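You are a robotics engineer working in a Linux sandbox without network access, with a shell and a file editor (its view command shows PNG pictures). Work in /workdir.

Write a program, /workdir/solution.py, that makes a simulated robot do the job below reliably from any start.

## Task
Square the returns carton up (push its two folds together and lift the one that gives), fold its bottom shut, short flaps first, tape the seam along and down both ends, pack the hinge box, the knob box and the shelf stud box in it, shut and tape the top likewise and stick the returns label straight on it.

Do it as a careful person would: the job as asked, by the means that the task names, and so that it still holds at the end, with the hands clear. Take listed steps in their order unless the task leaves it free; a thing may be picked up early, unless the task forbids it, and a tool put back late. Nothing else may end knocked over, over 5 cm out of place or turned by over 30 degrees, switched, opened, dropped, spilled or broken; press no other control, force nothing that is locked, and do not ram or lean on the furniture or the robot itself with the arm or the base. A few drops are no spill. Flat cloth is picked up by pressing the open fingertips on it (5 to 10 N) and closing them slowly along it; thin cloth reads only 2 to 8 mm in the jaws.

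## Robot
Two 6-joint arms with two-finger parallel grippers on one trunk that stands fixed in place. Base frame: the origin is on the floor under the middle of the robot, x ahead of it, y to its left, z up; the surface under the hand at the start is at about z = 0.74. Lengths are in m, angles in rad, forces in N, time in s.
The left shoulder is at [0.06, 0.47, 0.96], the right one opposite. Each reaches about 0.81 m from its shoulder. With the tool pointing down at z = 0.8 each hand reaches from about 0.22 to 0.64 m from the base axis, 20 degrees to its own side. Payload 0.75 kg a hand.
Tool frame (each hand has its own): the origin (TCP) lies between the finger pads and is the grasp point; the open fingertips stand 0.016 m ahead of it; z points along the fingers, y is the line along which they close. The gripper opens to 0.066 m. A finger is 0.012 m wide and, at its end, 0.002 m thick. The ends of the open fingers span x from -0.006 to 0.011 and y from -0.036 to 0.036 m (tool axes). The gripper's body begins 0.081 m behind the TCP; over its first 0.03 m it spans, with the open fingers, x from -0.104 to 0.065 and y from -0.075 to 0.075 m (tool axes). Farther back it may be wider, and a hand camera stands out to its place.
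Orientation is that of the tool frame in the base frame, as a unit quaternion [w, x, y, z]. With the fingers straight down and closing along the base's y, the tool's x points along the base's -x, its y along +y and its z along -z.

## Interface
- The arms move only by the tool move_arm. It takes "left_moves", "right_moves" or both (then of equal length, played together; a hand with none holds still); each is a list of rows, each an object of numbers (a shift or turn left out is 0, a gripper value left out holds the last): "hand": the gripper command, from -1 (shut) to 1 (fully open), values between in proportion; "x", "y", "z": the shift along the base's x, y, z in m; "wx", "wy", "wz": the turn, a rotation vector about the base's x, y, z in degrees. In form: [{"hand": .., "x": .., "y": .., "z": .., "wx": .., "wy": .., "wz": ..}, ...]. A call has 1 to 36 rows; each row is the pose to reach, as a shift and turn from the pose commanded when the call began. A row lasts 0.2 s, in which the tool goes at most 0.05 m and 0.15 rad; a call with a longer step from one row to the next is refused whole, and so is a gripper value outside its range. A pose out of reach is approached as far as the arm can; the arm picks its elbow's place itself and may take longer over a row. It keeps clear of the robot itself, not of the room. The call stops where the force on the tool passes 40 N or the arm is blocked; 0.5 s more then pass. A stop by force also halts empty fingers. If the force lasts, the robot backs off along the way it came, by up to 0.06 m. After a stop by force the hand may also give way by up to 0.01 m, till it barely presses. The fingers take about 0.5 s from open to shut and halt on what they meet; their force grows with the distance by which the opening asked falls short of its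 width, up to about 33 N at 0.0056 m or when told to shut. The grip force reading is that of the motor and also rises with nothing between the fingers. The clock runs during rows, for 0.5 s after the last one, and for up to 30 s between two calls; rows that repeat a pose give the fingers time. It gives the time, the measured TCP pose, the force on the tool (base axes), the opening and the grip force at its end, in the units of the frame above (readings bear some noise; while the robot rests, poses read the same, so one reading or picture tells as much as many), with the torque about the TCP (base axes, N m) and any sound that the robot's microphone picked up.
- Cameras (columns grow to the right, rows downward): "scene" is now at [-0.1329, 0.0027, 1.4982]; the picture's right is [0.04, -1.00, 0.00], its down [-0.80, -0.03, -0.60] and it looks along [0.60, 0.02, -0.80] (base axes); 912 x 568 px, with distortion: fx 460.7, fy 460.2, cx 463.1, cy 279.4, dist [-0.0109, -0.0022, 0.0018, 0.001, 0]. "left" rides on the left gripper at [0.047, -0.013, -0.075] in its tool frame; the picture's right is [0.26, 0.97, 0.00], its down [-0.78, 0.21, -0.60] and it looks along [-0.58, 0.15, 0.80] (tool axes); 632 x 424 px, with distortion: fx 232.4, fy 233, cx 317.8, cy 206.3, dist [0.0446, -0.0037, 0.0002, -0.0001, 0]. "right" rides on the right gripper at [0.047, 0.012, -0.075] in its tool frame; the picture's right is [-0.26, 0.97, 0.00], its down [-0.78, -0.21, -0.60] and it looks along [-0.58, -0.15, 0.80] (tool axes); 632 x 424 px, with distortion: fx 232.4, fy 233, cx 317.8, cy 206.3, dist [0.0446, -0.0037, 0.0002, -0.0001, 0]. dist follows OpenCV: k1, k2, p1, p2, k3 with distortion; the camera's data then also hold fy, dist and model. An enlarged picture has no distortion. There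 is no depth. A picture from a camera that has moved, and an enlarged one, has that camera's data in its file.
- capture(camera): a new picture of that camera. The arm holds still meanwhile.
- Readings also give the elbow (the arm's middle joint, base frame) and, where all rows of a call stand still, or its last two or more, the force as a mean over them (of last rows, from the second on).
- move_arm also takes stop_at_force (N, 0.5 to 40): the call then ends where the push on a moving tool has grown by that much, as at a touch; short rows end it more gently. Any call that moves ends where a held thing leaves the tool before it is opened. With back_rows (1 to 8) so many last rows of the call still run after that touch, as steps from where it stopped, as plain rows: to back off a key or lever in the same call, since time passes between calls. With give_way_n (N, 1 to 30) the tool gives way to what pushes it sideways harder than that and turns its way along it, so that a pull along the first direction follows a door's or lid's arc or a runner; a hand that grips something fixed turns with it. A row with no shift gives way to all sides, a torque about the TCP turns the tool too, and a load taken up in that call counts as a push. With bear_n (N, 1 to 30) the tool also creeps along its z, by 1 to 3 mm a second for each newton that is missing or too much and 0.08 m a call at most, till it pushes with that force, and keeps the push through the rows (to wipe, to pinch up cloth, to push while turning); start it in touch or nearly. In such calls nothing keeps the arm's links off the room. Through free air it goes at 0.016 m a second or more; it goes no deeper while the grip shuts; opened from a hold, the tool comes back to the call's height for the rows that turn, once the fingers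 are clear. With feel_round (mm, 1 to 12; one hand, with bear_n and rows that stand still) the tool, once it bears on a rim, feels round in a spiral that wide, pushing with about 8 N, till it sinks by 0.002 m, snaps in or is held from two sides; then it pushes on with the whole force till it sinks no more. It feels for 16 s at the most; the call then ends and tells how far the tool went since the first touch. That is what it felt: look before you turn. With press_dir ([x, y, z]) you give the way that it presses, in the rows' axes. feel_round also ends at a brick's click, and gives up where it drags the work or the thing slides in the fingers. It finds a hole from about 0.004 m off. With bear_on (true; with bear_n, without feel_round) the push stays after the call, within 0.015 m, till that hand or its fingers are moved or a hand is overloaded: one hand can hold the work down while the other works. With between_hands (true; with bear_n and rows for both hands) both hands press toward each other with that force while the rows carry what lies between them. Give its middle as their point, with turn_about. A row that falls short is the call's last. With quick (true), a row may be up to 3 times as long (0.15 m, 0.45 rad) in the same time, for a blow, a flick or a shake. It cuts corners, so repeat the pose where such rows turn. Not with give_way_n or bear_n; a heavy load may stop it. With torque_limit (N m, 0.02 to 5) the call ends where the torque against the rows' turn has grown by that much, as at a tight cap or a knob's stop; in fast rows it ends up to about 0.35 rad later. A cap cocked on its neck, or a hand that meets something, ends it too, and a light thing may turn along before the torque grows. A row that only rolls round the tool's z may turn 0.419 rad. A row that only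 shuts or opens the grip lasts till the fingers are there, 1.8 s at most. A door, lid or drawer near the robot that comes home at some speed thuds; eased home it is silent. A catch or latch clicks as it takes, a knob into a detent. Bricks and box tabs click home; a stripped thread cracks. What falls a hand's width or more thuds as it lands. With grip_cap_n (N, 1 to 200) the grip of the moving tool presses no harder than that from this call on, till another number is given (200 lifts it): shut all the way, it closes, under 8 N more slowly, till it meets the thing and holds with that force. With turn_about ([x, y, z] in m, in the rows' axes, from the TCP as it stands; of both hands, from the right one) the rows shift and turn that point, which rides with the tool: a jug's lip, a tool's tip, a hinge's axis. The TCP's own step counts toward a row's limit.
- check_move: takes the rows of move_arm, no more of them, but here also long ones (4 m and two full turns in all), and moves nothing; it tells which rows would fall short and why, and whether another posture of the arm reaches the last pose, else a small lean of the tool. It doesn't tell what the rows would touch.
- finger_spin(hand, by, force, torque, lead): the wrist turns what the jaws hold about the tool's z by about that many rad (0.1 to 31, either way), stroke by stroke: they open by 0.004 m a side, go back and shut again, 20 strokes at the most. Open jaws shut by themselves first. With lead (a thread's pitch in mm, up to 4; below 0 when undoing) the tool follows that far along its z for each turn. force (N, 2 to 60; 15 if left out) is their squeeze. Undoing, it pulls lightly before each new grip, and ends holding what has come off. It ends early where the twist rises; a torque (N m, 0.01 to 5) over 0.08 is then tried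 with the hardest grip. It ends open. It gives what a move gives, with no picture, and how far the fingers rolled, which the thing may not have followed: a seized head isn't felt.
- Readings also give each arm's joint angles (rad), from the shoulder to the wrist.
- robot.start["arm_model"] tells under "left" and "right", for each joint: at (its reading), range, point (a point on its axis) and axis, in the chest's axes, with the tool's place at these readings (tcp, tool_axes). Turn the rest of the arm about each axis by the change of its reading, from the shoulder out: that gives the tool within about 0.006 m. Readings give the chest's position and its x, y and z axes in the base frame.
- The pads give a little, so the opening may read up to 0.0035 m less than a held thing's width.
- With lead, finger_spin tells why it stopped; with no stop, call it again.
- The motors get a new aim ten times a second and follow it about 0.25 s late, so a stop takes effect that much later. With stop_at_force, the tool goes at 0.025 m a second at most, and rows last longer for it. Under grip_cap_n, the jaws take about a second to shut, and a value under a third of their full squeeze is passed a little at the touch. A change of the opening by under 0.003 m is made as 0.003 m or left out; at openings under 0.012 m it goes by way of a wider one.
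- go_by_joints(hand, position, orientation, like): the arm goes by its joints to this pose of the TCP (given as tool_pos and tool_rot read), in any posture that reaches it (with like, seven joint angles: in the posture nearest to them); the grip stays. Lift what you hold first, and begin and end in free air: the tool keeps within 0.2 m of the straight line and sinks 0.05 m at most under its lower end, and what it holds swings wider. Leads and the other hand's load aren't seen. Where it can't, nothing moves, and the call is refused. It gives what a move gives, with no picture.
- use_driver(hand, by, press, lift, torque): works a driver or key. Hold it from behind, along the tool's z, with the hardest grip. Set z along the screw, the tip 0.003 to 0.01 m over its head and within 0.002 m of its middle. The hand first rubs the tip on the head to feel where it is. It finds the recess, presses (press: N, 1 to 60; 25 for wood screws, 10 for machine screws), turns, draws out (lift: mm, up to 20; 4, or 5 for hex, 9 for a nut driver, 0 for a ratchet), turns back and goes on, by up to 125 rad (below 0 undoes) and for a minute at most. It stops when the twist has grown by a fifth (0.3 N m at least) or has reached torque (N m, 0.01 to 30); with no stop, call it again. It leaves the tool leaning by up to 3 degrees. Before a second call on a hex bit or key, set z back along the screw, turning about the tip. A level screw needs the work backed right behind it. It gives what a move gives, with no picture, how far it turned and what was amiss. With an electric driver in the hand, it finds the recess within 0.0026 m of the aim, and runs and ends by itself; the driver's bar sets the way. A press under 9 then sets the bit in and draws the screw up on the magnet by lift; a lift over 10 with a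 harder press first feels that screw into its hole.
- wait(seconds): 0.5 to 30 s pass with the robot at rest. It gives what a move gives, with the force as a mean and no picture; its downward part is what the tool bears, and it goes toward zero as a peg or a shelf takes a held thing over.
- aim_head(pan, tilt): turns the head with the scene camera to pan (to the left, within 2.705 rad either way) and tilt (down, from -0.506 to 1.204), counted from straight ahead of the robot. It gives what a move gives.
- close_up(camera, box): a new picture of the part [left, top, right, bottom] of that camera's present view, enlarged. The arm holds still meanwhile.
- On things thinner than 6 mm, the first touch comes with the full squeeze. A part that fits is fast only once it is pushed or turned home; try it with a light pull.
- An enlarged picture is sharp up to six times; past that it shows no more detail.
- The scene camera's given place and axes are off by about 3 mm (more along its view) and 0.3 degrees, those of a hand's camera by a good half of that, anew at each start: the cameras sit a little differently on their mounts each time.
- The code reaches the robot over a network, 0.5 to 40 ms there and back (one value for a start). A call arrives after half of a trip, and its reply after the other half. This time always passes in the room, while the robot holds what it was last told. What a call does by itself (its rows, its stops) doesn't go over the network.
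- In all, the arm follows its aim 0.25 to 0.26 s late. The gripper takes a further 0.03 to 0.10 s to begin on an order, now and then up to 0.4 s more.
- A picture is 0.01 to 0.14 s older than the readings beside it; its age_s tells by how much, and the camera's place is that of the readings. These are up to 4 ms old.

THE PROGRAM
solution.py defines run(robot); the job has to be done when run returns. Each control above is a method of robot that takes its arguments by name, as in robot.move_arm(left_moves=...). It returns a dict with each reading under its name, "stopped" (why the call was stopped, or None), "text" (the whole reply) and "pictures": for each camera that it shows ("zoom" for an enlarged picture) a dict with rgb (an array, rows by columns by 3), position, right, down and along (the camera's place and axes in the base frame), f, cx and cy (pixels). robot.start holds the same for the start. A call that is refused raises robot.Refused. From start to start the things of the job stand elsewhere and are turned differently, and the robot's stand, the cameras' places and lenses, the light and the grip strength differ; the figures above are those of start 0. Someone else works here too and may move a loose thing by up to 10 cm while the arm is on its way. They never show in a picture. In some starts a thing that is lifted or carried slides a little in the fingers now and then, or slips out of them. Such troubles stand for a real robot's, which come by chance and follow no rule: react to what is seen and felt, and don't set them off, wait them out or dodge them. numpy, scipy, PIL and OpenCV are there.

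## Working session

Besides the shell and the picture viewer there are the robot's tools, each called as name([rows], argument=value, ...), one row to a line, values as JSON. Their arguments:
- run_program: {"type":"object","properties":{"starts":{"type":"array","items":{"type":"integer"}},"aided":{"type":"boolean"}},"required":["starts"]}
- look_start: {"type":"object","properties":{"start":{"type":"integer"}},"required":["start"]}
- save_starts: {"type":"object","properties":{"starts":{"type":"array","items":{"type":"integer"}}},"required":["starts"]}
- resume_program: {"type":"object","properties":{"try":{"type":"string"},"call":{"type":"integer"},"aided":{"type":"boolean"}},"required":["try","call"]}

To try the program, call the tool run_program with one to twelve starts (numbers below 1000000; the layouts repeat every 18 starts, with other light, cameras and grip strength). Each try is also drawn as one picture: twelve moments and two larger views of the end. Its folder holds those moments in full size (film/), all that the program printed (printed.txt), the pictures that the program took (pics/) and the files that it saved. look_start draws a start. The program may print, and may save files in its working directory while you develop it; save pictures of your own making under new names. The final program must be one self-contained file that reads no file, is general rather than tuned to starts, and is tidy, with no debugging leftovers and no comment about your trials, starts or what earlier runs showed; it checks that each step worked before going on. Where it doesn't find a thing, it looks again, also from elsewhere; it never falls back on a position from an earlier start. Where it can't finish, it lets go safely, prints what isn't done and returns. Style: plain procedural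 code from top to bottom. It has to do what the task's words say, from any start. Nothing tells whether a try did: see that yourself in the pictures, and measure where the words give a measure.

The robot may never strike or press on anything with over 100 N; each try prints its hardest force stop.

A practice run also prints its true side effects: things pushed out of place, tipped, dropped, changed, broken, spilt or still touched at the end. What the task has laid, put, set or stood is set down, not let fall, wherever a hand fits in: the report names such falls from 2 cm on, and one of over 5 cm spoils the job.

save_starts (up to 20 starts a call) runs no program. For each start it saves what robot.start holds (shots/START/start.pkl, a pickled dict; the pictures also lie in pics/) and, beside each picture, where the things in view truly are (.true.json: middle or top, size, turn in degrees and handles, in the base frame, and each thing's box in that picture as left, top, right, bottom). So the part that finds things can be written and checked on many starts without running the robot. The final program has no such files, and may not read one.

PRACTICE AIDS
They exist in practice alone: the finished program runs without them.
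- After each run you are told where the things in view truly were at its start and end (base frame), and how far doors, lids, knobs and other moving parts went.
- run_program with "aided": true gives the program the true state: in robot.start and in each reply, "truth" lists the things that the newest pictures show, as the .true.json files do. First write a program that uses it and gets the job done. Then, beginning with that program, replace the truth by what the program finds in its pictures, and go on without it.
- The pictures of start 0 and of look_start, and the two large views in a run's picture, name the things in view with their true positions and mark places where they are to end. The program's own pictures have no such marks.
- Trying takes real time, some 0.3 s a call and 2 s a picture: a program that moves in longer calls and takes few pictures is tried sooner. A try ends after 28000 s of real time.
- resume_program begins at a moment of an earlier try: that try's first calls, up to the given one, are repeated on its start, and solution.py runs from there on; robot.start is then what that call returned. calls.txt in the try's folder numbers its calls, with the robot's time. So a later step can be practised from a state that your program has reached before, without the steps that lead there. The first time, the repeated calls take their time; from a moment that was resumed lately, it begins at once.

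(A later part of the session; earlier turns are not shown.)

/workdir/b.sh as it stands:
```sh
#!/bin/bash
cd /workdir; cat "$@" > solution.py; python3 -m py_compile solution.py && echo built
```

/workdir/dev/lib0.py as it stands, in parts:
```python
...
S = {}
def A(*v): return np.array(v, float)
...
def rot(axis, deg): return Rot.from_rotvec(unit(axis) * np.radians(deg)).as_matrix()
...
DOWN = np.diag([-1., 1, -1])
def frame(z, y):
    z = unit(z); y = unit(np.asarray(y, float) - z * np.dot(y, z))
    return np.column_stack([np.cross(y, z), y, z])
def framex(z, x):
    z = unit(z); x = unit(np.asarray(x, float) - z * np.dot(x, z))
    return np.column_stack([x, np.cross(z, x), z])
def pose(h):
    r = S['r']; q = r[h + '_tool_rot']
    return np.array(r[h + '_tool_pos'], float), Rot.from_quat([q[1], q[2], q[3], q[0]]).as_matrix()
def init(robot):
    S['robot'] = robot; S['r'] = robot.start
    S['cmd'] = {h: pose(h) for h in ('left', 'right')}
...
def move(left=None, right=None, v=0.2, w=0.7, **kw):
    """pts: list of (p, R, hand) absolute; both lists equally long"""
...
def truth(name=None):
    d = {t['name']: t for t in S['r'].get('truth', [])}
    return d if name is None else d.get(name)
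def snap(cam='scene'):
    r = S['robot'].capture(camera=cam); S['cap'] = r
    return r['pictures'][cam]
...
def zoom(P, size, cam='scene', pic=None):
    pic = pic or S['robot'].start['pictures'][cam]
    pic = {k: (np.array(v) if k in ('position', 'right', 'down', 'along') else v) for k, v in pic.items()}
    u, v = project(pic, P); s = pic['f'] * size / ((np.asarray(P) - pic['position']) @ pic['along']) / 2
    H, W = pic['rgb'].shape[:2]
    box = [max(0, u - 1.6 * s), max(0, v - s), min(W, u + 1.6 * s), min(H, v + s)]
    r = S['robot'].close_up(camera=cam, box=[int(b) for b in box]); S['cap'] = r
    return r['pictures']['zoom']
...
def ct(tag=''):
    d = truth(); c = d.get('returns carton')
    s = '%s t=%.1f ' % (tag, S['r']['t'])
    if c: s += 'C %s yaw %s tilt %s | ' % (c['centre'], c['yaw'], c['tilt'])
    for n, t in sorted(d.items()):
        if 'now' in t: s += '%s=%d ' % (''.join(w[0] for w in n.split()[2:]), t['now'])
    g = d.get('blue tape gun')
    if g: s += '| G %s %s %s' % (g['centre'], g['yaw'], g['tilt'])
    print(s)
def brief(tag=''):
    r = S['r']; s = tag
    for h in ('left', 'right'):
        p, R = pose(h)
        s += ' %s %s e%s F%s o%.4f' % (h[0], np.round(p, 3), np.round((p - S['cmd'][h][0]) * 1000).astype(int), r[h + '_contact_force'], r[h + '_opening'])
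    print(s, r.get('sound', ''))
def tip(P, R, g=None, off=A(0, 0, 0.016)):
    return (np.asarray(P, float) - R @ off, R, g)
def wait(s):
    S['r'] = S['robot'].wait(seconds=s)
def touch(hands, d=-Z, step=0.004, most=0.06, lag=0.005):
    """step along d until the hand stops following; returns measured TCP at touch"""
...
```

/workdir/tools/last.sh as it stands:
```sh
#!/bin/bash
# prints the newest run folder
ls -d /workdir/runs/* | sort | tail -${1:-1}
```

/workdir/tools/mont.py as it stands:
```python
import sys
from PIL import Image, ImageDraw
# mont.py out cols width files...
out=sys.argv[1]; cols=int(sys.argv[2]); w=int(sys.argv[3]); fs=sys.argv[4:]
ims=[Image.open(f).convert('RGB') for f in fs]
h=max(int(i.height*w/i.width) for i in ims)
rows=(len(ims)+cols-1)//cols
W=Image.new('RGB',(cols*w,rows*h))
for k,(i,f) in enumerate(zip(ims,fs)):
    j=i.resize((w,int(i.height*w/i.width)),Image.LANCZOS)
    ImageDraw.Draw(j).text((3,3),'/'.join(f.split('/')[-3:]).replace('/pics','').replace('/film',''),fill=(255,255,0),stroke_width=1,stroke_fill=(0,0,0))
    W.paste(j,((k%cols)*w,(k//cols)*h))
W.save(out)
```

run_program(starts=[0], aided=true)

```text
start 0: the program ran to its end; ended at 46 s after 39 calls; force stops 1, the hardest at 41 N; side effects: none; picture: runs/007_start0/film.png
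truly, at the start (base frame, m): returns carton middle [0.375, -0.132, 0.742], turned -90.0 degrees; hinge box middle [0.338, 0.208, 0.759], turned -56.0 degrees; returns carton inside top [0.331, -0.133, 0.818], turned -90.0 degrees; knob box middle [0.325, 0.058, 0.759], turned 24.0 degrees; shelf stud box middle [0.531, 0.038, 0.754], turned 117.0 degrees; returns label middle [0.523, 0.204, 0.815], turned -117.0 degrees; returns carton left wall middle [0.375, -0.097, 0.748], turned to 2.0 degrees (shut 90.0, open 0.0); returns carton left bottom flap middle [0.29, -0.098, 0.748], turned to 0.0 degrees (shut 90.0, open 0.0); returns carton front bottom flap middle [0.287, -0.133, 0.742], turned to 0.0 degrees (shut 90.0, open 0.0); label feeder middle [0.546, 0.193, 0.777], turned -117.0 degrees; returns carton left top flap middle [0.46, -0.097, 0.748], turned to 0.0 degrees (shut 90.0, open 0.0); returns carton front top flap middle [0.464, -0.132, 0.742], turned to 0.0 degrees (shut 90.0, open 0.0); returns carton back wall middle [0.376, -0.282, 0.751], turned to 178.0 degrees (shut 90.0, open 0.0); returns carton back bottom flap middle [0.288, -0.283, 0.751], turned to 0.0 degrees (shut 90.0, open 0.0); returns carton back top flap middle [0.465, -0.282, 0.751], turned to 0.0 degrees (shut 90.0, open 0.0)
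truly, at the end (base frame, m): returns carton middle [0.392, 0.023, 0.742], turned -92.0 degrees; hinge box middle [0.348, 0.274, 0.759], turned -11.0 degrees; returns carton inside top [0.348, 0.025, 0.818], turned -92.0 degrees; knob box middle [0.348, 0.213, 0.759], turned -29.0 degrees; shelf stud box middle [0.583, 0.185, 0.754], turned 167.0 degrees; returns label middle [0.529, 0.28, 0.815], turned -103.0 degrees; returns carton left wall middle [0.394, 0.058, 0.748], turned to 2.0 degrees (shut 90.0, open 0.0); label feeder middle [0.555, 0.274, 0.777], turned -103.0 degrees; returns carton left bottom flap middle [0.309, 0.062, 0.749], turned to -0.6 degrees (shut 90.0, open 0.0); returns carton left top flap middle [0.479, 0.055, 0.749], turned to -0.5 degrees (shut 90.0, open 0.0); returns carton right wall middle [0.385, -0.162, 0.744], turned to 2.0 degrees (shut 90.0, open 0.0); returns carton front bottom flap middle [0.304, 0.027, 0.742], turned to 0.8 degrees (shut 90.0, open 0.0); returns carton front top flap middle [0.481, 0.02, 0.742], turned to 0.8 degrees (shut 90.0, open 0.0); returns carton right bottom flap middle [0.3, -0.158, 0.744], turned to -0.0 degrees (shut 90.0, open 0.0); returns carton right top flap middle [0.47, -0.165, 0.744], turned to 0.0 degrees (shut 90.0, open 0.0); returns carton back wall middle [0.386, -0.127, 0.751], turned to 178.0 degrees (shut 90.0, open 0.0)
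truly, parts that move: returns carton left wall turns from 90 (shut) to 0 (open) degrees: 2 at the start, 2 to 2.1 on the way, 2 at the end; returns carton left bottom flap turns from 90 (shut) to 0 (open) degrees: 0 at the start, -1.4 to 0.4 on the way, -0.6 at the end; returns carton front bottom flap turns from 90 (shut) to 0 (open) degrees: 0 at the start, 0 to 1.8 on the way, 0.8 at the end; returns carton left top flap turns from 90 (shut) to 0 (open) degrees: 0 at the start, -0.5 to 3 on the way, -0.5 at the end; returns carton front top flap turns from 90 (shut) to 0 (open) degrees: 0 at the start, -2.8 to 0.8 on the way, 0.8 at the end; returns carton back wall turns from 90 (shut) to 0 (open) degrees: 178 at the start, 178 to 178 on the way, 178 at the end; returns carton back bottom flap turns from 90 (shut) to 0 (open) degrees: 0 at the start, 0 to 0.4 on the way, 0.4 at the end; returns carton back top flap turns from 90 (shut) to 0 (open) degrees: 0 at the start, 0 to 0.4 on the way, 0.4 at the end
lw=2 rbf=0 
 l [0.403 0.019 0.768] e[28 19 16] F[-3.8, 15.2, 9.3] o0.0660 r [ 0.408 -0.232  0.888] e[ 31 -46   9] F[-2.7, -28.9, 16.8] o0.0660 
 t=26.1 C [0.413, -0.076, 0.798] yaw -92.0 tilt 31 | bbf=0 btf=0 bw=178 fbf=0 ftf=0 lbf=0 ltf=0 lw=2 rbf=0 
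left away t=28.3 C [0.403, -0.032, 0.796] yaw -95.0 tilt 30 | bbf=0 btf=0 bw=178 fbf=0 ftf=-1 lbf=0 lw=2 rbf=0 rw=2 
100 l [0.397 0.203 0.919] e[22  3 17] F[4.2, -1.5, -0.8] o0.0660 r [ 0.39  -0.187  0.881] e[ 14 -27   4] F[-11.3, -23.2, 13.4] o0.0660 
 t=29.4 C [0.412, -0.029, 0.796] yaw -95.0 tilt 29 | bbf=0 btf=0 bw=178 fbf=0 ftf=-1 lbf=0 lw=2 rbf=0 rw=2 
110 l [0.397 0.203 0.919] e[22  3 17] F[2.8, -2.2, -1.8] o0.0660 r [ 0.398 -0.159  0.877] e[ 21 -25   7] F[-6.9, -19.4, 12.4] o0.0660 
 t=30.5 C [0.426, 0.0, 0.794] yaw -97.0 tilt 29 | bbf=0 btf=0 bw=178 fbf=0 ftf=-1 lbf=0 lw=2 rbf=0 rw=2 
120 l [0.397 0.203 0.919] e[22  3 17] F[2.9, -1.5, -0.8] o0.0660 r [ 0.397 -0.121  0.871] e[ 20 -10  11] F[0.7, -3.8, 6.2] o0.0660 
 t=31.6 C [0.425, 0.042, 0.793] yaw -97.0 tilt 27 | bbf=0 btf=0 bw=178 fbf=0 ftf=-1 lbf=0 lw=2 rbf=0 rw=2 
130 l [0.397 0.203 0.919] e[22  3 17] F[3.0, -1.7, -0.2] o0.0660 r [ 0.399 -0.101  0.866] e[ 22 -11  21] F[-6.4, -17.7, 18.2] o0.0660 
 t=32.8 C [0.427, 0.063, 0.791] yaw -97.0 tilt 26 | bbf=0 btf=0 bw=178 fbf=0 ftf=-2 lbf=0 ltf=2 lw=2 rbf=0 rw=2 
140 l [0.397 0.203 0.919] e[22  3 17] F[3.7, -2.0, -2.0] o0.0660 r [ 0.408 -0.079  0.858] e[31 -8 33] F[-6.3, -18.9, 21.9] o0.0662 
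 t=33.9 C [0.44, 0.085, 0.788] yaw -99.0 tilt 24 | bbf=0 btf=0 bw=178 fbf=0 ftf=-2 lbf=0 ltf=3 lw=2 rbf=0 rw=2 
120 l [0.397 0.203 0.919] e[22  3 17] F[3.0, -1.3, -1.2] o0.0660 r [ 0.38  -0.104  0.872] e[3 7 2] F[3.1, 3.8, 0.8] o0.0660 
 t=35.7 C [0.4, 0.06, 0.794] yaw -94.0 tilt 27 | bbf=0 btf=0 bw=178 fbf=1 ftf=-1 lbf=-1 ltf=1 lw=2 rbf=0 rw=2 
100 l [0.397 0.203 0.919] e[22  3 17] F[3.2, -0.4, -1.4] o0.0660 r [ 0.376 -0.157  0.882] e[-1  3 -5] F[3.5, 2.3, -2.0] o0.0660 
 t=37.4 C [0.392, 0.027, 0.788] yaw -92.0 tilt 25 | bbf=0 btf=0 bw=178 fbf=1 lbf=-1 ltf=1 lw=2 rbf=0 rw=2 
90 l [0.397 0.203 0.919] e[22  3 17] F[3.2, -1.2, -1.0] o0.0660 r [ 0.376 -0.184  0.886] e[-1  2 -4] F[3.0, 2.1, -1.6] o0.0660 
 t=38.6 C [0.392, 0.026, 0.78] yaw -92.0 tilt 20 | bbf=0 btf=0 bw=178 fbf=1 lbf=-1 ltf=1 lw=2 rbf=0 rw=2 
 t=42.1 C [0.392, 0.023, 0.742] yaw -92.0 tilt 0 | bbf=0 bw=178 fbf=0 ftf=0 lbf=0 ltf=0 lw=2 rbf=0 rw=2 
 t=45.6 C [0.392, 0.023, 0.742] yaw -92.0 tilt 0 | bbf=0 bw=178 fbf=0 ftf=0 lbf=0 ltf=0 lw=2 rbf=0 rw=2
```

```bash
cd /workdir; R=$(tools/last.sh); head -32 $R/printed.txt | cut -c1-130; python3 tools/mont.py m.png 2 700 $R/pics/*zoom.png
```

```text
 l [ 0.374 -0.002  0.775] e[-1  2  4] F[0.7, -0.2, 1.3] o0.0660 r [ 0.377 -0.385  0.795] e[ 0  1 10] F[0.5, 0.1, 2.2] o0.0660 
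 t=4.1 C [0.375, -0.132, 0.742] yaw -90.0 tilt 0 | bbf=0 btf=0 bw=178 fbf=0 ftf=0 lbf=0 ltf=0 lw=2 | G [0.5, -0.542, 0.769] 10.0 0
touch l [ 0.374 -0.002  0.763] e[-1  3  8] F[-4.2, 7.2, 11.2] o0.0654 r [ 0.376 -0.386  0.769] e[-1  0 16] F[-10.7, -5.4, 26.7] o0
zr 0.7405300545082298
 l [ 0.374 -0.002  0.763] e[-1  3  8] F[-8.0, 11.6, 15.4] o0.0648 r [ 0.374 -0.377  0.77 ] e[-3 -1  3] F[0.1, -0.1, -0.6] o0.0660 
 l [ 0.376 -0.003  0.763] e[1 2 8] F[-1.9, 3.4, 9.0] o0.0660 r [ 0.372 -0.356  0.77 ] e[ -5 -10   3] F[-4.7, -6.8, 8.3] o0.0660 
 t=12.7 C [0.39, -0.117, 0.742] yaw -93.0 tilt 0 | bbf=0 btf=0 bw=178 fbf=0 ftf=0 lbf=0 ltf=0 lw=2 | G [0.5, -0.542, 0.769] 10.0 0
 l [0.383 0.002 0.764] e[8 7 8] F[-1.5, 7.1, 9.1] o0.0660 r [ 0.372 -0.348  0.787] e[ -5 -12  -2] F[-0.7, -6.2, -2.6] o0.0660 
 t=13.8 C [0.391, -0.111, 0.747] yaw -94.0 tilt 3 | bbf=0 btf=0 bw=178 fbf=0 ftf=0 lbf=0 ltf=0 lw=2 | G [0.5, -0.542, 0.769] 10.0 
 l [0.386 0.004 0.764] e[11  8  8] F[-1.8, 9.2, 12.6] o0.0660 r [ 0.373 -0.343  0.806] e[ -4 -17  -3] F[-1.8, -9.8, -0.8] o0.0660 
 t=14.9 C [0.393, -0.109, 0.753] yaw -94.0 tilt 6 | bbf=0 btf=0 bw=178 fbf=0 ftf=0 lbf=0 ltf=0 lw=2 | G [0.5, -0.542, 0.769] 10.0 
 l [0.389 0.007 0.763] e[14 11  8] F[-2.6, 10.7, 15.6] o0.0660 r [ 0.377 -0.336  0.825] e[  0 -26  -5] F[-1.4, -14.6, -0.1] o0.066
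 t=16.1 C [0.396, -0.105, 0.758] yaw -94.0 tilt 9 | bbf=0 btf=0 bw=178 fbf=0 ftf=0 lbf=0 ltf=0 lw=2 | G [0.5, -0.542, 0.769] 10.0 
 l [0.389 0.007 0.763] e[14 11  8] F[-1.0, 7.1, 10.1] o0.0660 r [ 0.373 -0.304  0.848] e[-4 -8 -2] F[-0.4, -3.1, -1.9] o0.0660 
 t=17.2 C [0.398, -0.102, 0.775] yaw -93.0 tilt 18 | bbf=0 btf=0 bw=178 fbf=0 ftf=0 lbf=0 ltf=0 lw=2 | G [0.5, -0.542, 0.769] 10.0
 l [0.388 0.006 0.763] e[13 11  8] F[-0.8, 6.9, 8.9] o0.0660 r [ 0.373 -0.292  0.866] e[-4 -6 -3] F[0.8, -1.5, -2.5] o0.0660 
 t=18.3 C [0.398, -0.101, 0.782] yaw -93.0 tilt 22 | bbf=0 btf=0 bw=178 fbf=0 ftf=0 lbf=0 ltf=0 lw=2 | G [0.5, -0.542, 0.769] 10.0
 l [0.388 0.006 0.763] e[13 10  8] F[-1.1, 5.8, 8.6] o0.0658 r [ 0.373 -0.272  0.891] e[-4 -6 -3] F[0.6, 0.0, -2.4] o0.0660 
 t=19.6 C [0.397, -0.097, 0.792] yaw -93.0 tilt 28 | bbf=0 btf=0 bw=178 fbf=0 ftf=0 lbf=0 ltf=0 lw=2 | G [0.5, -0.542, 0.769] 10.0
 l [ 0.383 -0.003  0.768] e[ 8 -2 16] F[2.5, 1.8, 11.1] o0.0660 r [ 0.377 -0.244  0.907] e[ 0 -8  2] F[-1.9, -3.9, 1.0] o0.0660 
 t=21.0 C [0.393, -0.096, 0.803] yaw -93.0 tilt 34 | bbf=0 btf=0 bw=178 fbf=0 ftf=0 lbf=0 ltf=0 lw=2 rbf=0 
 l [ 0.383 -0.002  0.768] e[ 8 -1 16] F[-0.3, 4.7, 13.6] o0.0660 r [ 0.386 -0.239  0.91 ] e[  9 -23   6] F[-4.2, -14.8, 8.1] o0.06
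 t=22.0 C [0.395, -0.094, 0.804] yaw -92.0 tilt 35 | bbf=0 btf=0 bw=178 fbf=0 ftf=0 lbf=0 ltf=0 lw=2 rbf=0 
 l [0.39  0.005 0.768] e[15  5 16] F[-2.6, 10.8, 16.9] o0.0658 r [ 0.396 -0.234  0.908] e[ 19 -38   8] F[-6.7, -25.1, 15.5] o0.066
 t=23.1 C [0.402, -0.087, 0.804] yaw -92.0 tilt 35 | bbf=0 btf=0 bw=178 fbf=0 ftf=0 lbf=0 ltf=0 lw=2 rbf=0 
STOPPED stopped in row 2 (right hand): the force on the tool passed its limit at 41 N (the readings are from after the stop); the 
 l [0.394 0.01  0.768] e[19 10 16] F[-2.3, 4.6, 3.8] o0.0656 r [ 0.402 -0.234  0.902] e[0 0 0] F[0.1, -0.2, -0.7] o0.0660 
 t=24.3 C [0.407, -0.084, 0.802] yaw -92.0 tilt 34 | bbf=0 btf=0 bw=178 fbf=0 ftf=0 lbf=0 ltf=0 lw=2 rbf=0 
 l [0.403 0.019 0.768] e[28 19 16] F[-3.8, 15.2, 9.3] o0.0660 r [ 0.408 -0.232  0.888] e[ 31 -46   9] F[-2.7, -28.9, 16.8] o0.0660
 t=26.1 C [0.413, -0.076, 0.798] yaw -92.0 tilt 31 | bbf=0 btf=0 bw=178 fbf=0 ftf=0 lbf=0 ltf=0 lw=2 rbf=0 
left away t=28.3 C [0.403, -0.032, 0.796] yaw -95.0 tilt 30 | bbf=0 btf=0 bw=178 fbf=0 ftf=-1 lbf=0 lw=2 rbf=0 rw=2 
100 l [0.397 0.203 0.919] e[22  3 17] F[4.2, -1.5, -0.8] o0.0660 r [ 0.39  -0.187  0.881] e[ 14 -27   4] F[-11.3, -23.2, 13.4] o0.
```

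View /workdir/m.png

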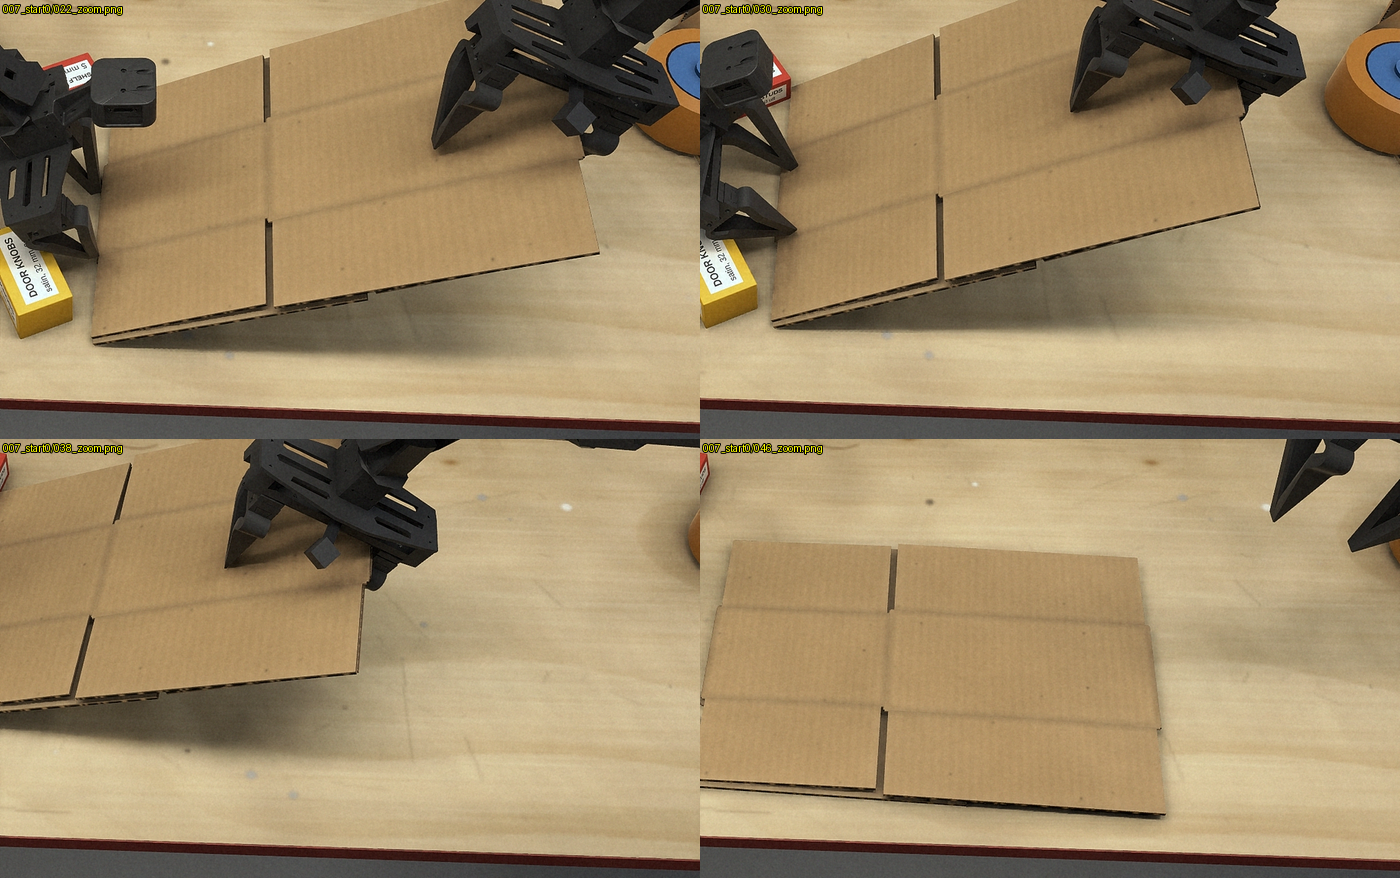

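```bash
cd /workdir; sed -i "s/s += '%s=%d ' % /s += '%s=%.1f ' % /" dev/lib0.py; cat > dev/e4.py <<'E'
def geo():
    d=truth(); c=d['returns carton']; a=np.radians(c['yaw']); u=A(np.cos(a),np.sin(a),0)
    C=np.array(c['centre']); C[2]=0
    return C-0.11*u, C+0.26*u, u, d['returns carton left wall']['now'], c['tilt']
def trial(name,ll,lr,side,g,lifts):
    L,R,u,th,_=geo()
    def ori(d,lean):
        a=np.radians(lean); z=d*np.sin(a)-Z*np.cos(a)
        if side=='-x': return framex(z,-d)
        return frame(z,-d*np.sign(d[1])*-1)
    RL=ori(u,ll); RR=ori(-u,lr)
    L=L-0.016*u; R=R+0.02*u
    move(left=tip(L+0.82*Z,RL,g),right=tip(R+0.82*Z,RR,g))
    move(left=tip(L+0.757*Z,RL,g),right=tip(R+0.757*Z,RR,g))
    touch(['left','right'])
    cl=S['cmd']['left'][0].copy(); cr=S['cmd']['right'][0].copy(); cr[2]=pose('right')[0][2]-0.003
    out=[]
    for dl,dr,z in lifts:
        r=move(left=(cl+u*dl,None),right=(cr-u*dr+Z*z,None),v=0.05)
        _,_,_,th,tilt=geo()
        out.append('(%.0f,%.0f: F%.0f th%.1f t%d)'%((dl+dr)*1000,z*1000,-r['right_contact_force'][1],th,tilt))
        if th>12 or r['stopped']: break
    print(name,' '.join(out))
    if th>12: zoom(A(0.375,-0.2,0.78),0.3); return True
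    move(left=(cl+u*0.01,None),right=(cr-u*0.03,None),v=0.05)
    move(left=(cl-u*0.005+Z*0.02,None),right=(cr+u*0.005+Z*0.02,None),v=0.05)
    move(left=(cl-u*0.005+Z*0.08,None),right=(cr+u*0.005+Z*0.08,None))
def run(robot):
    init(robot)
    S['r']=robot.start
    move(left=(A(0.3,0.1,0.95),DOWN),right=(A(0.35,-0.45,0.95),DOWN))
    snap(); S['r']['truth']=S['cap']['truth']
    P1=[(.01,.025,0),(.015,.035,0),(.02,.045,0),(.03,.055,0),(.03,.055,.01),(.03,.055,.02),(.03,.06,.04),(.04,.07,.05),(.045,.08,.06)]
    for a in [('y0',5,0,'y',-1,P1),('y20',20,15,'y',-1,P1),('x10',10,5,'-x',1,P1),('x20',20,20,'-x',1,P1),('x30',30,10,'-x',1,P1),('x30',30,30,'-x',1,P1)]:
        if trial(*a): break
E
./b.sh dev/lib0.py dev/e4.py
```

```text
built
```

run_program(starts=[0], aided=true)

```text
start 0: the program ran to its end; ended at 99 s after 106 calls; force stops 6, the hardest at 47 N; side effects: none; picture: runs/008_start0/film.png
truly, at the start (base frame, m): returns carton middle [0.375, -0.132, 0.742], turned -90.0 degrees; hinge box middle [0.338, 0.208, 0.759], turned -56.0 degrees; returns carton inside top [0.331, -0.133, 0.818], turned -90.0 degrees; knob box middle [0.325, 0.058, 0.759], turned 24.0 degrees; shelf stud box middle [0.531, 0.038, 0.754], turned 117.0 degrees; returns label middle [0.523, 0.204, 0.815], turned -117.0 degrees; returns carton left wall middle [0.375, -0.097, 0.748], turned to 2.0 degrees (shut 90.0, open 0.0); returns carton left bottom flap middle [0.29, -0.098, 0.748], turned to 0.0 degrees (shut 90.0, open 0.0); returns carton front bottom flap middle [0.287, -0.133, 0.742], turned to 0.0 degrees (shut 90.0, open 0.0); label feeder middle [0.546, 0.193, 0.777], turned -117.0 degrees; returns carton left top flap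 middle [0.46, -0.097, 0.748], turned to 0.0 degrees (shut 90.0, open 0.0); returns carton front top flap middle [0.464, -0.132, 0.742], turned to 0.0 degrees (shut 90.0, open 0.0); returns carton back wall middle [0.376, -0.282, 0.751], turned to 178.0 degrees (shut 90.0, open 0.0); returns carton back bottom flap middle [0.288, -0.283, 0.751], turned to 0.0 degrees (shut 90.0, open 0.0); returns carton back top flap middle [0.465, -0.282, 0.751], turned to 0.0 degrees (shut 90.0, open 0.0)
truly, at the end (base frame, m): returns carton middle [0.389, -0.075, 0.742], turned -95.0 degrees; hinge box middle [0.338, 0.208, 0.759], turned -56.0 degrees; returns carton inside top [0.345, -0.071, 0.818], turned -95.0 degrees; knob box middle [0.31, 0.085, 0.759], turned 37.0 degrees; shelf stud box middle [0.537, 0.042, 0.754], turned 124.0 degrees; returns label middle [0.523, 0.204, 0.815], turned -117.0 degrees; returns carton left wall middle [0.393, -0.04, 0.748], turned to 2.0 degrees (shut 90.0, open 0.0); returns carton right wall middle [0.372, -0.259, 0.744], turned to 2.0 degrees (shut 90.0, open 0.0); returns carton left top flap middle [0.477, -0.048, 0.749], turned to -0.4 degrees (shut 90.0, open 0.0); returns carton left bottom flap middle [0.308, -0.032, 0.748], turned to 0.0 degrees (shut 90.0, open 0.0); returns carton right bottom flap middle [0.287, -0.251, 0.744], turned to -0.0 degrees (shut 90.0, open 0.0); returns carton right top flap middle [0.457, -0.267, 0.745], turned to 0.3 degrees (shut 90.0, open 0.0); returns carton back wall middle [0.375, -0.224, 0.751], turned to 178.0 degrees (shut 90.0, open 0.0); returns carton front top flap middle [0.478, -0.083, 0.742], turned to 0.7 degrees (shut 90.0, open 0.0); returns carton front bottom flap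 middle [0.301, -0.067, 0.742], turned to 0.0 degrees (shut 90.0, open 0.0); returns carton back bottom flap middle [0.287, -0.216, 0.751], turned to 0.0 degrees (shut 90.0, open 0.0)
truly, parts that move: returns carton left wall turns from 90 (shut) to 0 (open) degrees: 2 at the start, 2 to 5.1 on the way, 2 at the end; returns carton left bottom flap turns from 90 (shut) to 0 (open) degrees: 0 at the start, 0 to 0 on the way, 0 at the end; returns carton front bottom flap turns from 90 (shut) to 0 (open) degrees: 0 at the start, 0 to 0 on the way, 0 at the end; returns carton left top flap turns from 90 (shut) to 0 (open) degrees: 0 at the start, -0.4 to 0 on the way, -0.4 at the end; returns carton front top flap turns from 90 (shut) to 0 (open) degrees: 0 at the start, 0 to 0.8 on the way, 0.7 at the end; returns carton back wall turns from 90 (shut) to 0 (open) degrees: 178 at the start, 174.9 to 178 on the way, 178 at the end; returns carton back bottom flap turns from 90 (shut) to 0 (open) degrees: 0 at the start, 0 to 0 on the way, 0 at the end; returns carton back top flap turns from 90 (shut) to 0 (open) degrees: 0 at the start, 0 to 0 on the way, 0 at the end
STOPPED stopped in row 1 (left hand): the force on the tool passed its limit at 46 N (the readings are from after the stop); the commanded pose is now the measured one
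y0 (35,0: F1 th2.0 t0) (50,0: F2 th2.0 t0) (65,0: F8 th2.0 t0) (85,0: F-0 th2.0 t0)
STOPPED stopped in row 1 (left hand): the force on the tool passed its limit at 47 N (the readings are from after the stop); the commanded pose is now the measured one
y20 (35,0: F11 th2.0 t0) (50,0: F10 th2.0 t0) (65,0: F17 th2.0 t0) (85,0: F0 th2.0 t0)
STOPPED stopped in row 2 (left hand): the force on the tool passed its limit at 40 N (the readings are from after the stop); the commanded pose is now the measured one
x10 (35,0: F12 th2.0 t0) (50,0: F12 th2.0 t0) (65,0: F14 th2.0 t0) (85,0: F18 th2.0 t0) (85,10: F14 th2.0 t0) (85,20: F14 th2.0 t1) (90,40: F15 th2.0 t4) (110,50: F1 th2.0 t5)
STOPPED stopped in row 2 (left hand): the force on the tool passed its limit at 40 N (the readings are from after the stop); the commanded pose is now the measured one
x20 (35,0: F16 th2.0 t0) (50,0: F14 th2.0 t0) (65,0: F18 th2.0 t0) (85,0: F26 th2.0 t1) (85,10: F22 th2.0 t1) (85,20: F20 th2.0 t1) (90,40: F22 th2.0 t4) (110,50: F3 th2.0 t5)
STOPPED stopped in row 1 (right hand): the force on the tool passed its limit at 41 N (the readings are from after the stop); the commanded pose is now the measured one
x30 (35,0: F19 th2.0 t0) (50,0: F-3 th2.0 t0)
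STOPPED stopped in row 2 (left hand): the force on the tool passed its limit at 46 N (the readings are from after the stop); the commanded pose is now the measured one
x30 (35,0: F14 th2.0 t0) (50,0: F16 th2.0 t0) (65,0: F17 th2.0 t0) (85,0: F24 th2.0 t0) (85,10: F18 th2.0 t0) (85,20: F18 th2.0 t1) (90,40: F20 th2.1 t4) (110,50: F1 th5.1 t3)
```

```bash
cd /workdir; cat >> dev/lib0.py <<'E'
def sync(*hands):
    for h in hands or ('left', 'right'): S['cmd'][h] = pose(h)
def th():
    d = truth()
    for n, f in (('left wall', lambda a: a), ('right wall', lambda a: a), ('back wall', lambda a: 180 - a)):
        if 'returns carton ' + n in d: return f(d['returns carton ' + n]['now'])
def look_truth():
    snap(); S['r']['truth'] = S['cap']['truth']
E
cat > dev/e5.py <<'E'
def run(robot):
    init(robot)
    p,R=pose('left'); move(left=(p+A(0,0,0.08),R)); sync()
    look_truth(); ct()
    a=np.radians(40)
    RL=framex(A(0,-np.sin(a),-np.cos(a)),A(0,1,0))
    RR=rot(X,15)@DOWN
    LO=A(0.002,-0.034,0.016)
    x=0.367; yb=-0.219
    move(left=tip(A(x,0.004,0.76),RL,1),right=tip(A(x-0.005,-0.375,0.86),RR,1,LO))
    move(left=tip(A(x,0.004,0.745),RL,1),right=tip(A(x-0.005,-0.375,0.795),RR,1,LO)); brief(); ct()
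    for t_ in (30,45,60,75,85,92):
        t=np.radians(t_); r=0.135
        move(right=tip(A(x,yb-0.003-r*np.cos(t),0.74+r*np.sin(t)),RR,1,LO),v=0.05); brief(str(t_)); ct()
    c=S['cmd']['right'][0]
    move(right=(c-0.012*Z,None)); brief(); ct()
    zoom(A(x,-0.1,0.78),0.35)
    P=S['cmd']['left'][0]
    move(left=[(P+A(0,0.03,0.04),RL,1),(P+A(0,0.2,0.15),RL,1)]); ct('left away')
    c=S['cmd']['right'][0]
    for last in (110,130,150):
        pts=lambda ts:[(c+A(0,-0.15*np.cos(np.radians(t)),0.15*(np.sin(np.radians(t))-1)),None) for t in ts]
        move(right=pts(range(95,last+1,5)),v=0.05); brief(str(last)); ct()
        if last==130: zoom(A(x,-0.1,0.78),0.35)
        move(right=pts(range(last,89,-5)),v=0.05); brief('back'); ct()
    move(right=(c+A(0,-0.03,0.06),None),v=0.05); ct()
    wait(3); ct()
    zoom(A(x,-0.1,0.78),0.35)
E
./b.sh dev/lib0.py dev/e5.py; tail -3 runs/006_start0/calls.txt
```

```text
built
23 23.4 s move_arm
24 27.0 s wait
25 27.0 s close_up
```

resume_program(try="runs/006_start0", call=24, aided=true)

```text
start 0: the program crashed; ended at 40 s after 11 calls; force stops 0; side effects: none; picture: runs/009_start0/film.png
truly, at the start (base frame, m): returns carton middle [0.375, -0.132, 0.742], turned -90.0 degrees; hinge box middle [0.338, 0.208, 0.759], turned -56.0 degrees; returns carton inside top [0.331, -0.133, 0.818], turned -90.0 degrees; knob box middle [0.325, 0.058, 0.759], turned 24.0 degrees; shelf stud box middle [0.531, 0.038, 0.754], turned 117.0 degrees; returns label middle [0.523, 0.204, 0.815], turned -117.0 degrees; returns carton left wall middle [0.375, -0.097, 0.748], turned to 2.0 degrees (shut 90.0, open 0.0); returns carton left bottom flap middle [0.29, -0.098, 0.748], turned to 0.0 degrees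 (shut 90.0, open 0.0); returns carton front bottom flap middle [0.287, -0.133, 0.742], turned to 0.0 degrees (shut 90.0, open 0.0); label feeder middle [0.546, 0.193, 0.777], turned -117.0 degrees; returns carton left top flap middle [0.46, -0.097, 0.748], turned to 0.0 degrees (shut 90.0, open 0.0); returns carton front top flap middle [0.464, -0.132, 0.742], turned to 0.0 degrees (shut 90.0, open 0.0); returns carton back wall middle [0.376, -0.282, 0.751], turned to 178.0 degrees (shut 90.0, open 0.0); returns carton back bottom flap middle [0.288, -0.283, 0.751], turned to 0.0 degrees (shut 90.0, open 0.0); returns carton back top flap middle [0.465, -0.282, 0.751], turned to 0.0 degrees (shut 90.0, open 0.0)
truly, at the end (base frame, m): returns carton middle [0.367, -0.095, 0.742], turned -92.0 degrees; hinge box middle [0.338, 0.208, 0.759], turned -56.0 degrees; returns carton inside top [0.322, -0.093, 0.818], turned -92.0 degrees; knob box middle [0.326, 0.062, 0.759], turned 25.0 degrees; shelf stud box middle [0.531, 0.038, 0.754], turned 117.0 degrees; returns label middle [0.523, 0.204, 0.815], turned -117.0 degrees; returns carton left wall middle [0.368, -0.051, 0.779], turned to 26.7 degrees (shut 90.0, open 0.0); returns carton back wall middle [0.362, -0.229, 0.813], turned to 153.3 degrees (shut 90.0, open 0.0); returns carton left bottom flap middle [0.283, -0.048, 0.779], turned to -0.0 degrees (shut 90.0, open 0.0); returns carton left top flap middle [0.453, -0.054, 0.779], turned to -0.0 degrees (shut 90.0, open 0.0); returns carton back top flap middle [0.451, -0.232, 0.813], turned to 0.0 degrees (shut 90.0, open 0.0); returns carton back bottom flap middle [0.273, -0.225, 0.813], turned to 0.0 degrees (shut 90.0, open 0.0); returns carton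 front bottom flap middle [0.278, -0.092, 0.742], turned to 0.0 degrees (shut 90.0, open 0.0); returns carton front top flap middle [0.455, -0.098, 0.742], turned to 0.3 degrees (shut 90.0, open 0.0); returns carton right bottom flap middle [0.275, -0.269, 0.776], turned to -0.0 degrees (shut 90.0, open 0.0); label feeder middle [0.546, 0.193, 0.777], turned -117.0 degrees
truly, parts that move: returns carton left wall turns from 90 (shut) to 0 (open) degrees: 2 at the start, 2 to 78.9 on the way, 26.7 at the end; returns carton left bottom flap turns from 90 (shut) to 0 (open) degrees: 0 at the start, 0 to 0 on the way, -0 at the end; returns carton front bottom flap turns from 90 (shut) to 0 (open) degrees: 0 at the start, 0 to 0 on the way, 0 at the end; returns carton left top flap turns from 90 (shut) to 0 (open) degrees: 0 at the start, 0 to 0 on the way, -0 at the end; returns carton front top flap turns from 90 (shut) to 0 (open) degrees: 0 at the start, 0 to 0.3 on the way, 0.3 at the end; returns carton back wall turns from 90 (shut) to 0 (open) degrees: 178 at the start, 101.1 to 178 on the way, 153.3 at the end; returns carton back bottom flap turns from 90 (shut) to 0 (open) degrees: 0 at the start, 0 to 0 on the way, 0 at the end; returns carton back top flap turns from 90 (shut) to 0 (open) degrees: 0 at the start, 0 to 0 on the way, 0 at the end
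[ 1 -6 19] F[-0.1, -0.1, 1.4] o0.0660 r [ 0.365 -0.317  0.834] e[-4 -7  2] F[-2.3, -1.9, 0.9] o0.0660 
 t=33.2 C [0.367, -0.102, 0.742] yaw -92.0 tilt 0 | bbf=0.0 btf=0.0 bw=153.8 fbf=0.0 ftf=0.3 lbf=-0.0 ltf=-0.0 lw=26.2 rbf=-0.0 | G [0.5, -0.542, 0.769] 10.0 0
45 l [0.368 0.008 0.776] e[ 1 -6 19] F[0.4, 0.5, 0.9] o0.0660 r [ 0.364 -0.295  0.855] e[-5 -6 -5] F[-0.4, -0.1, -2.2] o0.0660 
 t=34.5 C [0.367, -0.095, 0.742] yaw -92.0 tilt 0 | bbf=0.0 btf=0.0 bw=153.3 fbf=0.0 ftf=0.3 lbf=-0.0 ltf=-0.0 lw=26.7 rbf=-0.0 | G [0.5, -0.542, 0.769] 10.0 0
60 l [0.368 0.008 0.776] e[ 1 -6 19] F[-0.2, -0.3, 1.2] o0.0660 r [ 0.365 -0.267  0.876] e[-4 -6 -5] F[0.0, -0.9, -1.9] o0.0660 
 t=35.8 C [0.367, -0.095, 0.742] yaw -92.0 tilt 0 | bbf=0.0 btf=0.0 bw=153.3 fbf=0.0 ftf=0.3 lbf=-0.0 ltf=-0.0 lw=26.7 rbf=-0.0 | G [0.5, -0.542, 0.769] 10.0 0
75 l [0.368 0.008 0.776] e[ 1 -6 19] F[-0.4, 0.3, 0.9] o0.0660 r [ 0.366 -0.234  0.896] e[-3 -6  1] F[-2.0, -1.9, -0.2] o0.0660 
 t=37.1 C [0.367, -0.095, 0.742] yaw -92.0 tilt 0 | bbf=0.0 btf=0.0 bw=153.3 fbf=0.0 ftf=0.3 lbf=-0.0 ltf=-0.0 lw=26.7 rbf=-0.0 | G [0.5, -0.542, 0.769] 10.0 0
85 l [0.368 0.008 0.776] e[ 1 -6 19] F[-0.2, 0.0, 1.4] o0.0660 r [ 0.367 -0.211  0.9  ] e[-2 -6  1] F[-1.8, -3.0, -0.2] o0.0660 
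 t=38.3 C [0.367, -0.095, 0.742] yaw -92.0 tilt 0 | bbf=0.0 btf=0.0 bw=153.3 fbf=0.0 ftf=0.3 lbf=-0.0 ltf=-0.0 lw=26.7 rbf=-0.0 | G [0.5, -0.542, 0.769] 10.0 0
92 l [0.368 0.008 0.776] e[ 1 -6 19] F[0.2, -0.1, 1.8] o0.0660 r [ 0.367 -0.194  0.899] e[-2 -6  0] F[-1.9, -2.3, 0.3] o0.0660 
 t=39.2 C [0.367, -0.095, 0.742] yaw -92.0 tilt 0 | bbf=0.0 btf=0.0 bw=153.3 fbf=0.0 ftf=0.3 lbf=-0.0 ltf=-0.0 lw=26.7 rbf=-0.0 | G [0.5, -0.542, 0.769] 10.0 0
 l [0.368 0.008 0.776] e[ 1 -6 19] F[-0.4, 0.2, 0.9] o0.0660 r [ 0.371 -0.192  0.892] e[ 2 -4  4] F[1.5, 0.1, 2.2] o0.0660 
 t=40.0 C [0.367, -0.095, 0.742] yaw -92.0 tilt 0 | bbf=0.0 btf=0.0 bw=153.3 fbf=0.0 ftf=0.3 lbf=-0.0 ltf=-0.0 lw=26.7 rbf=-0.0 | G [0.5, -0.542, 0.769] 10.0 0
Traceback (most recent call last):
  File "solution.py", line 142, in run
    zoom(A(x,-0.1,0.78),0.35)
    ~~~~^^^^^^^^^^^^^^^^^^^^^
  File "solution.py", line 79, in zoom
    pic = pic or S['robot'].start['pictures'][cam]
                 ~~~~~~~~~~~~~~~~~~~~~~~~~~~~^^^^^
KeyError: 'scene'
```

```bash
cd /workdir; R=$(tools/last.sh); head -18 $R/printed.txt | cut -c1-130; python3 tools/mont.py m.png 3 600 $R/pics/*zoom.png
```

```text
 t=27.9 C [0.367, -0.109, 0.742] yaw -92.0 tilt 0 | bbf=0.0 btf=0.0 bw=153.9 fbf=0.0 ftf=0.3 lbf=-0.0 ltf=-0.0 lw=26.1 rbf=-0.0 | 
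 l [0.368 0.008 0.777] e[ 1 -7 20] F[0.5, -0.4, 1.4] o0.0660 r [ 0.365 -0.351  0.826] e[ 1 -5  7] F[1.3, -0.6, 0.6] o0.0660 
 t=31.8 C [0.367, -0.109, 0.742] yaw -92.0 tilt 0 | bbf=0.0 btf=0.0 bw=153.9 fbf=0.0 ftf=0.3 lbf=-0.0 ltf=-0.0 lw=26.1 rbf=-0.0 | 
30 l [0.368 0.008 0.776] e[ 1 -6 19] F[-0.1, -0.1, 1.4] o0.0660 r [ 0.365 -0.317  0.834] e[-4 -7  2] F[-2.3, -1.9, 0.9] o0.0660 
 t=33.2 C [0.367, -0.102, 0.742] yaw -92.0 tilt 0 | bbf=0.0 btf=0.0 bw=153.8 fbf=0.0 ftf=0.3 lbf=-0.0 ltf=-0.0 lw=26.2 rbf=-0.0 | 
45 l [0.368 0.008 0.776] e[ 1 -6 19] F[0.4, 0.5, 0.9] o0.0660 r [ 0.364 -0.295  0.855] e[-5 -6 -5] F[-0.4, -0.1, -2.2] o0.0660 
 t=34.5 C [0.367, -0.095, 0.742] yaw -92.0 tilt 0 | bbf=0.0 btf=0.0 bw=153.3 fbf=0.0 ftf=0.3 lbf=-0.0 ltf=-0.0 lw=26.7 rbf=-0.0 | 
60 l [0.368 0.008 0.776] e[ 1 -6 19] F[-0.2, -0.3, 1.2] o0.0660 r [ 0.365 -0.267  0.876] e[-4 -6 -5] F[0.0, -0.9, -1.9] o0.0660 
 t=35.8 C [0.367, -0.095, 0.742] yaw -92.0 tilt 0 | bbf=0.0 btf=0.0 bw=153.3 fbf=0.0 ftf=0.3 lbf=-0.0 ltf=-0.0 lw=26.7 rbf=-0.0 | 
75 l [0.368 0.008 0.776] e[ 1 -6 19] F[-0.4, 0.3, 0.9] o0.0660 r [ 0.366 -0.234  0.896] e[-3 -6  1] F[-2.0, -1.9, -0.2] o0.0660 
 t=37.1 C [0.367, -0.095, 0.742] yaw -92.0 tilt 0 | bbf=0.0 btf=0.0 bw=153.3 fbf=0.0 ftf=0.3 lbf=-0.0 ltf=-0.0 lw=26.7 rbf=-0.0 | 
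85 l [0.368 0.008 0.776] e[ 1 -6 19] F[-0.2, 0.0, 1.4] o0.0660 r [ 0.367 -0.211  0.9  ] e[-2 -6  1] F[-1.8, -3.0, -0.2] o0.0660 
 t=38.3 C [0.367, -0.095, 0.742] yaw -92.0 tilt 0 | bbf=0.0 btf=0.0 bw=153.3 fbf=0.0 ftf=0.3 lbf=-0.0 ltf=-0.0 lw=26.7 rbf=-0.0 | 
92 l [0.368 0.008 0.776] e[ 1 -6 19] F[0.2, -0.1, 1.8] o0.0660 r [ 0.367 -0.194  0.899] e[-2 -6  0] F[-1.9, -2.3, 0.3] o0.0660 
 t=39.2 C [0.367, -0.095, 0.742] yaw -92.0 tilt 0 | bbf=0.0 btf=0.0 bw=153.3 fbf=0.0 ftf=0.3 lbf=-0.0 ltf=-0.0 lw=26.7 rbf=-0.0 | 
 l [0.368 0.008 0.776] e[ 1 -6 19] F[-0.4, 0.2, 0.9] o0.0660 r [ 0.371 -0.192  0.892] e[ 2 -4  4] F[1.5, 0.1, 2.2] o0.0660 
 t=40.0 C [0.367, -0.095, 0.742] yaw -92.0 tilt 0 | bbf=0.0 btf=0.0 bw=153.3 fbf=0.0 ftf=0.3 lbf=-0.0 ltf=-0.0 lw=26.7 rbf=-0.0 | 
Traceback (most recent call last):Traceback (most recent call last):
  File "/workdir/tools/mont.py", line 5, in <module>
    ims=[Image.open(f).convert('RGB') for f in fs]
         ~~~~~~~~~~^^^
FileNotFoundError: [Errno 2] No such file or directory: '/workdir/runs/009_start0/pics/*zoom.png'
```

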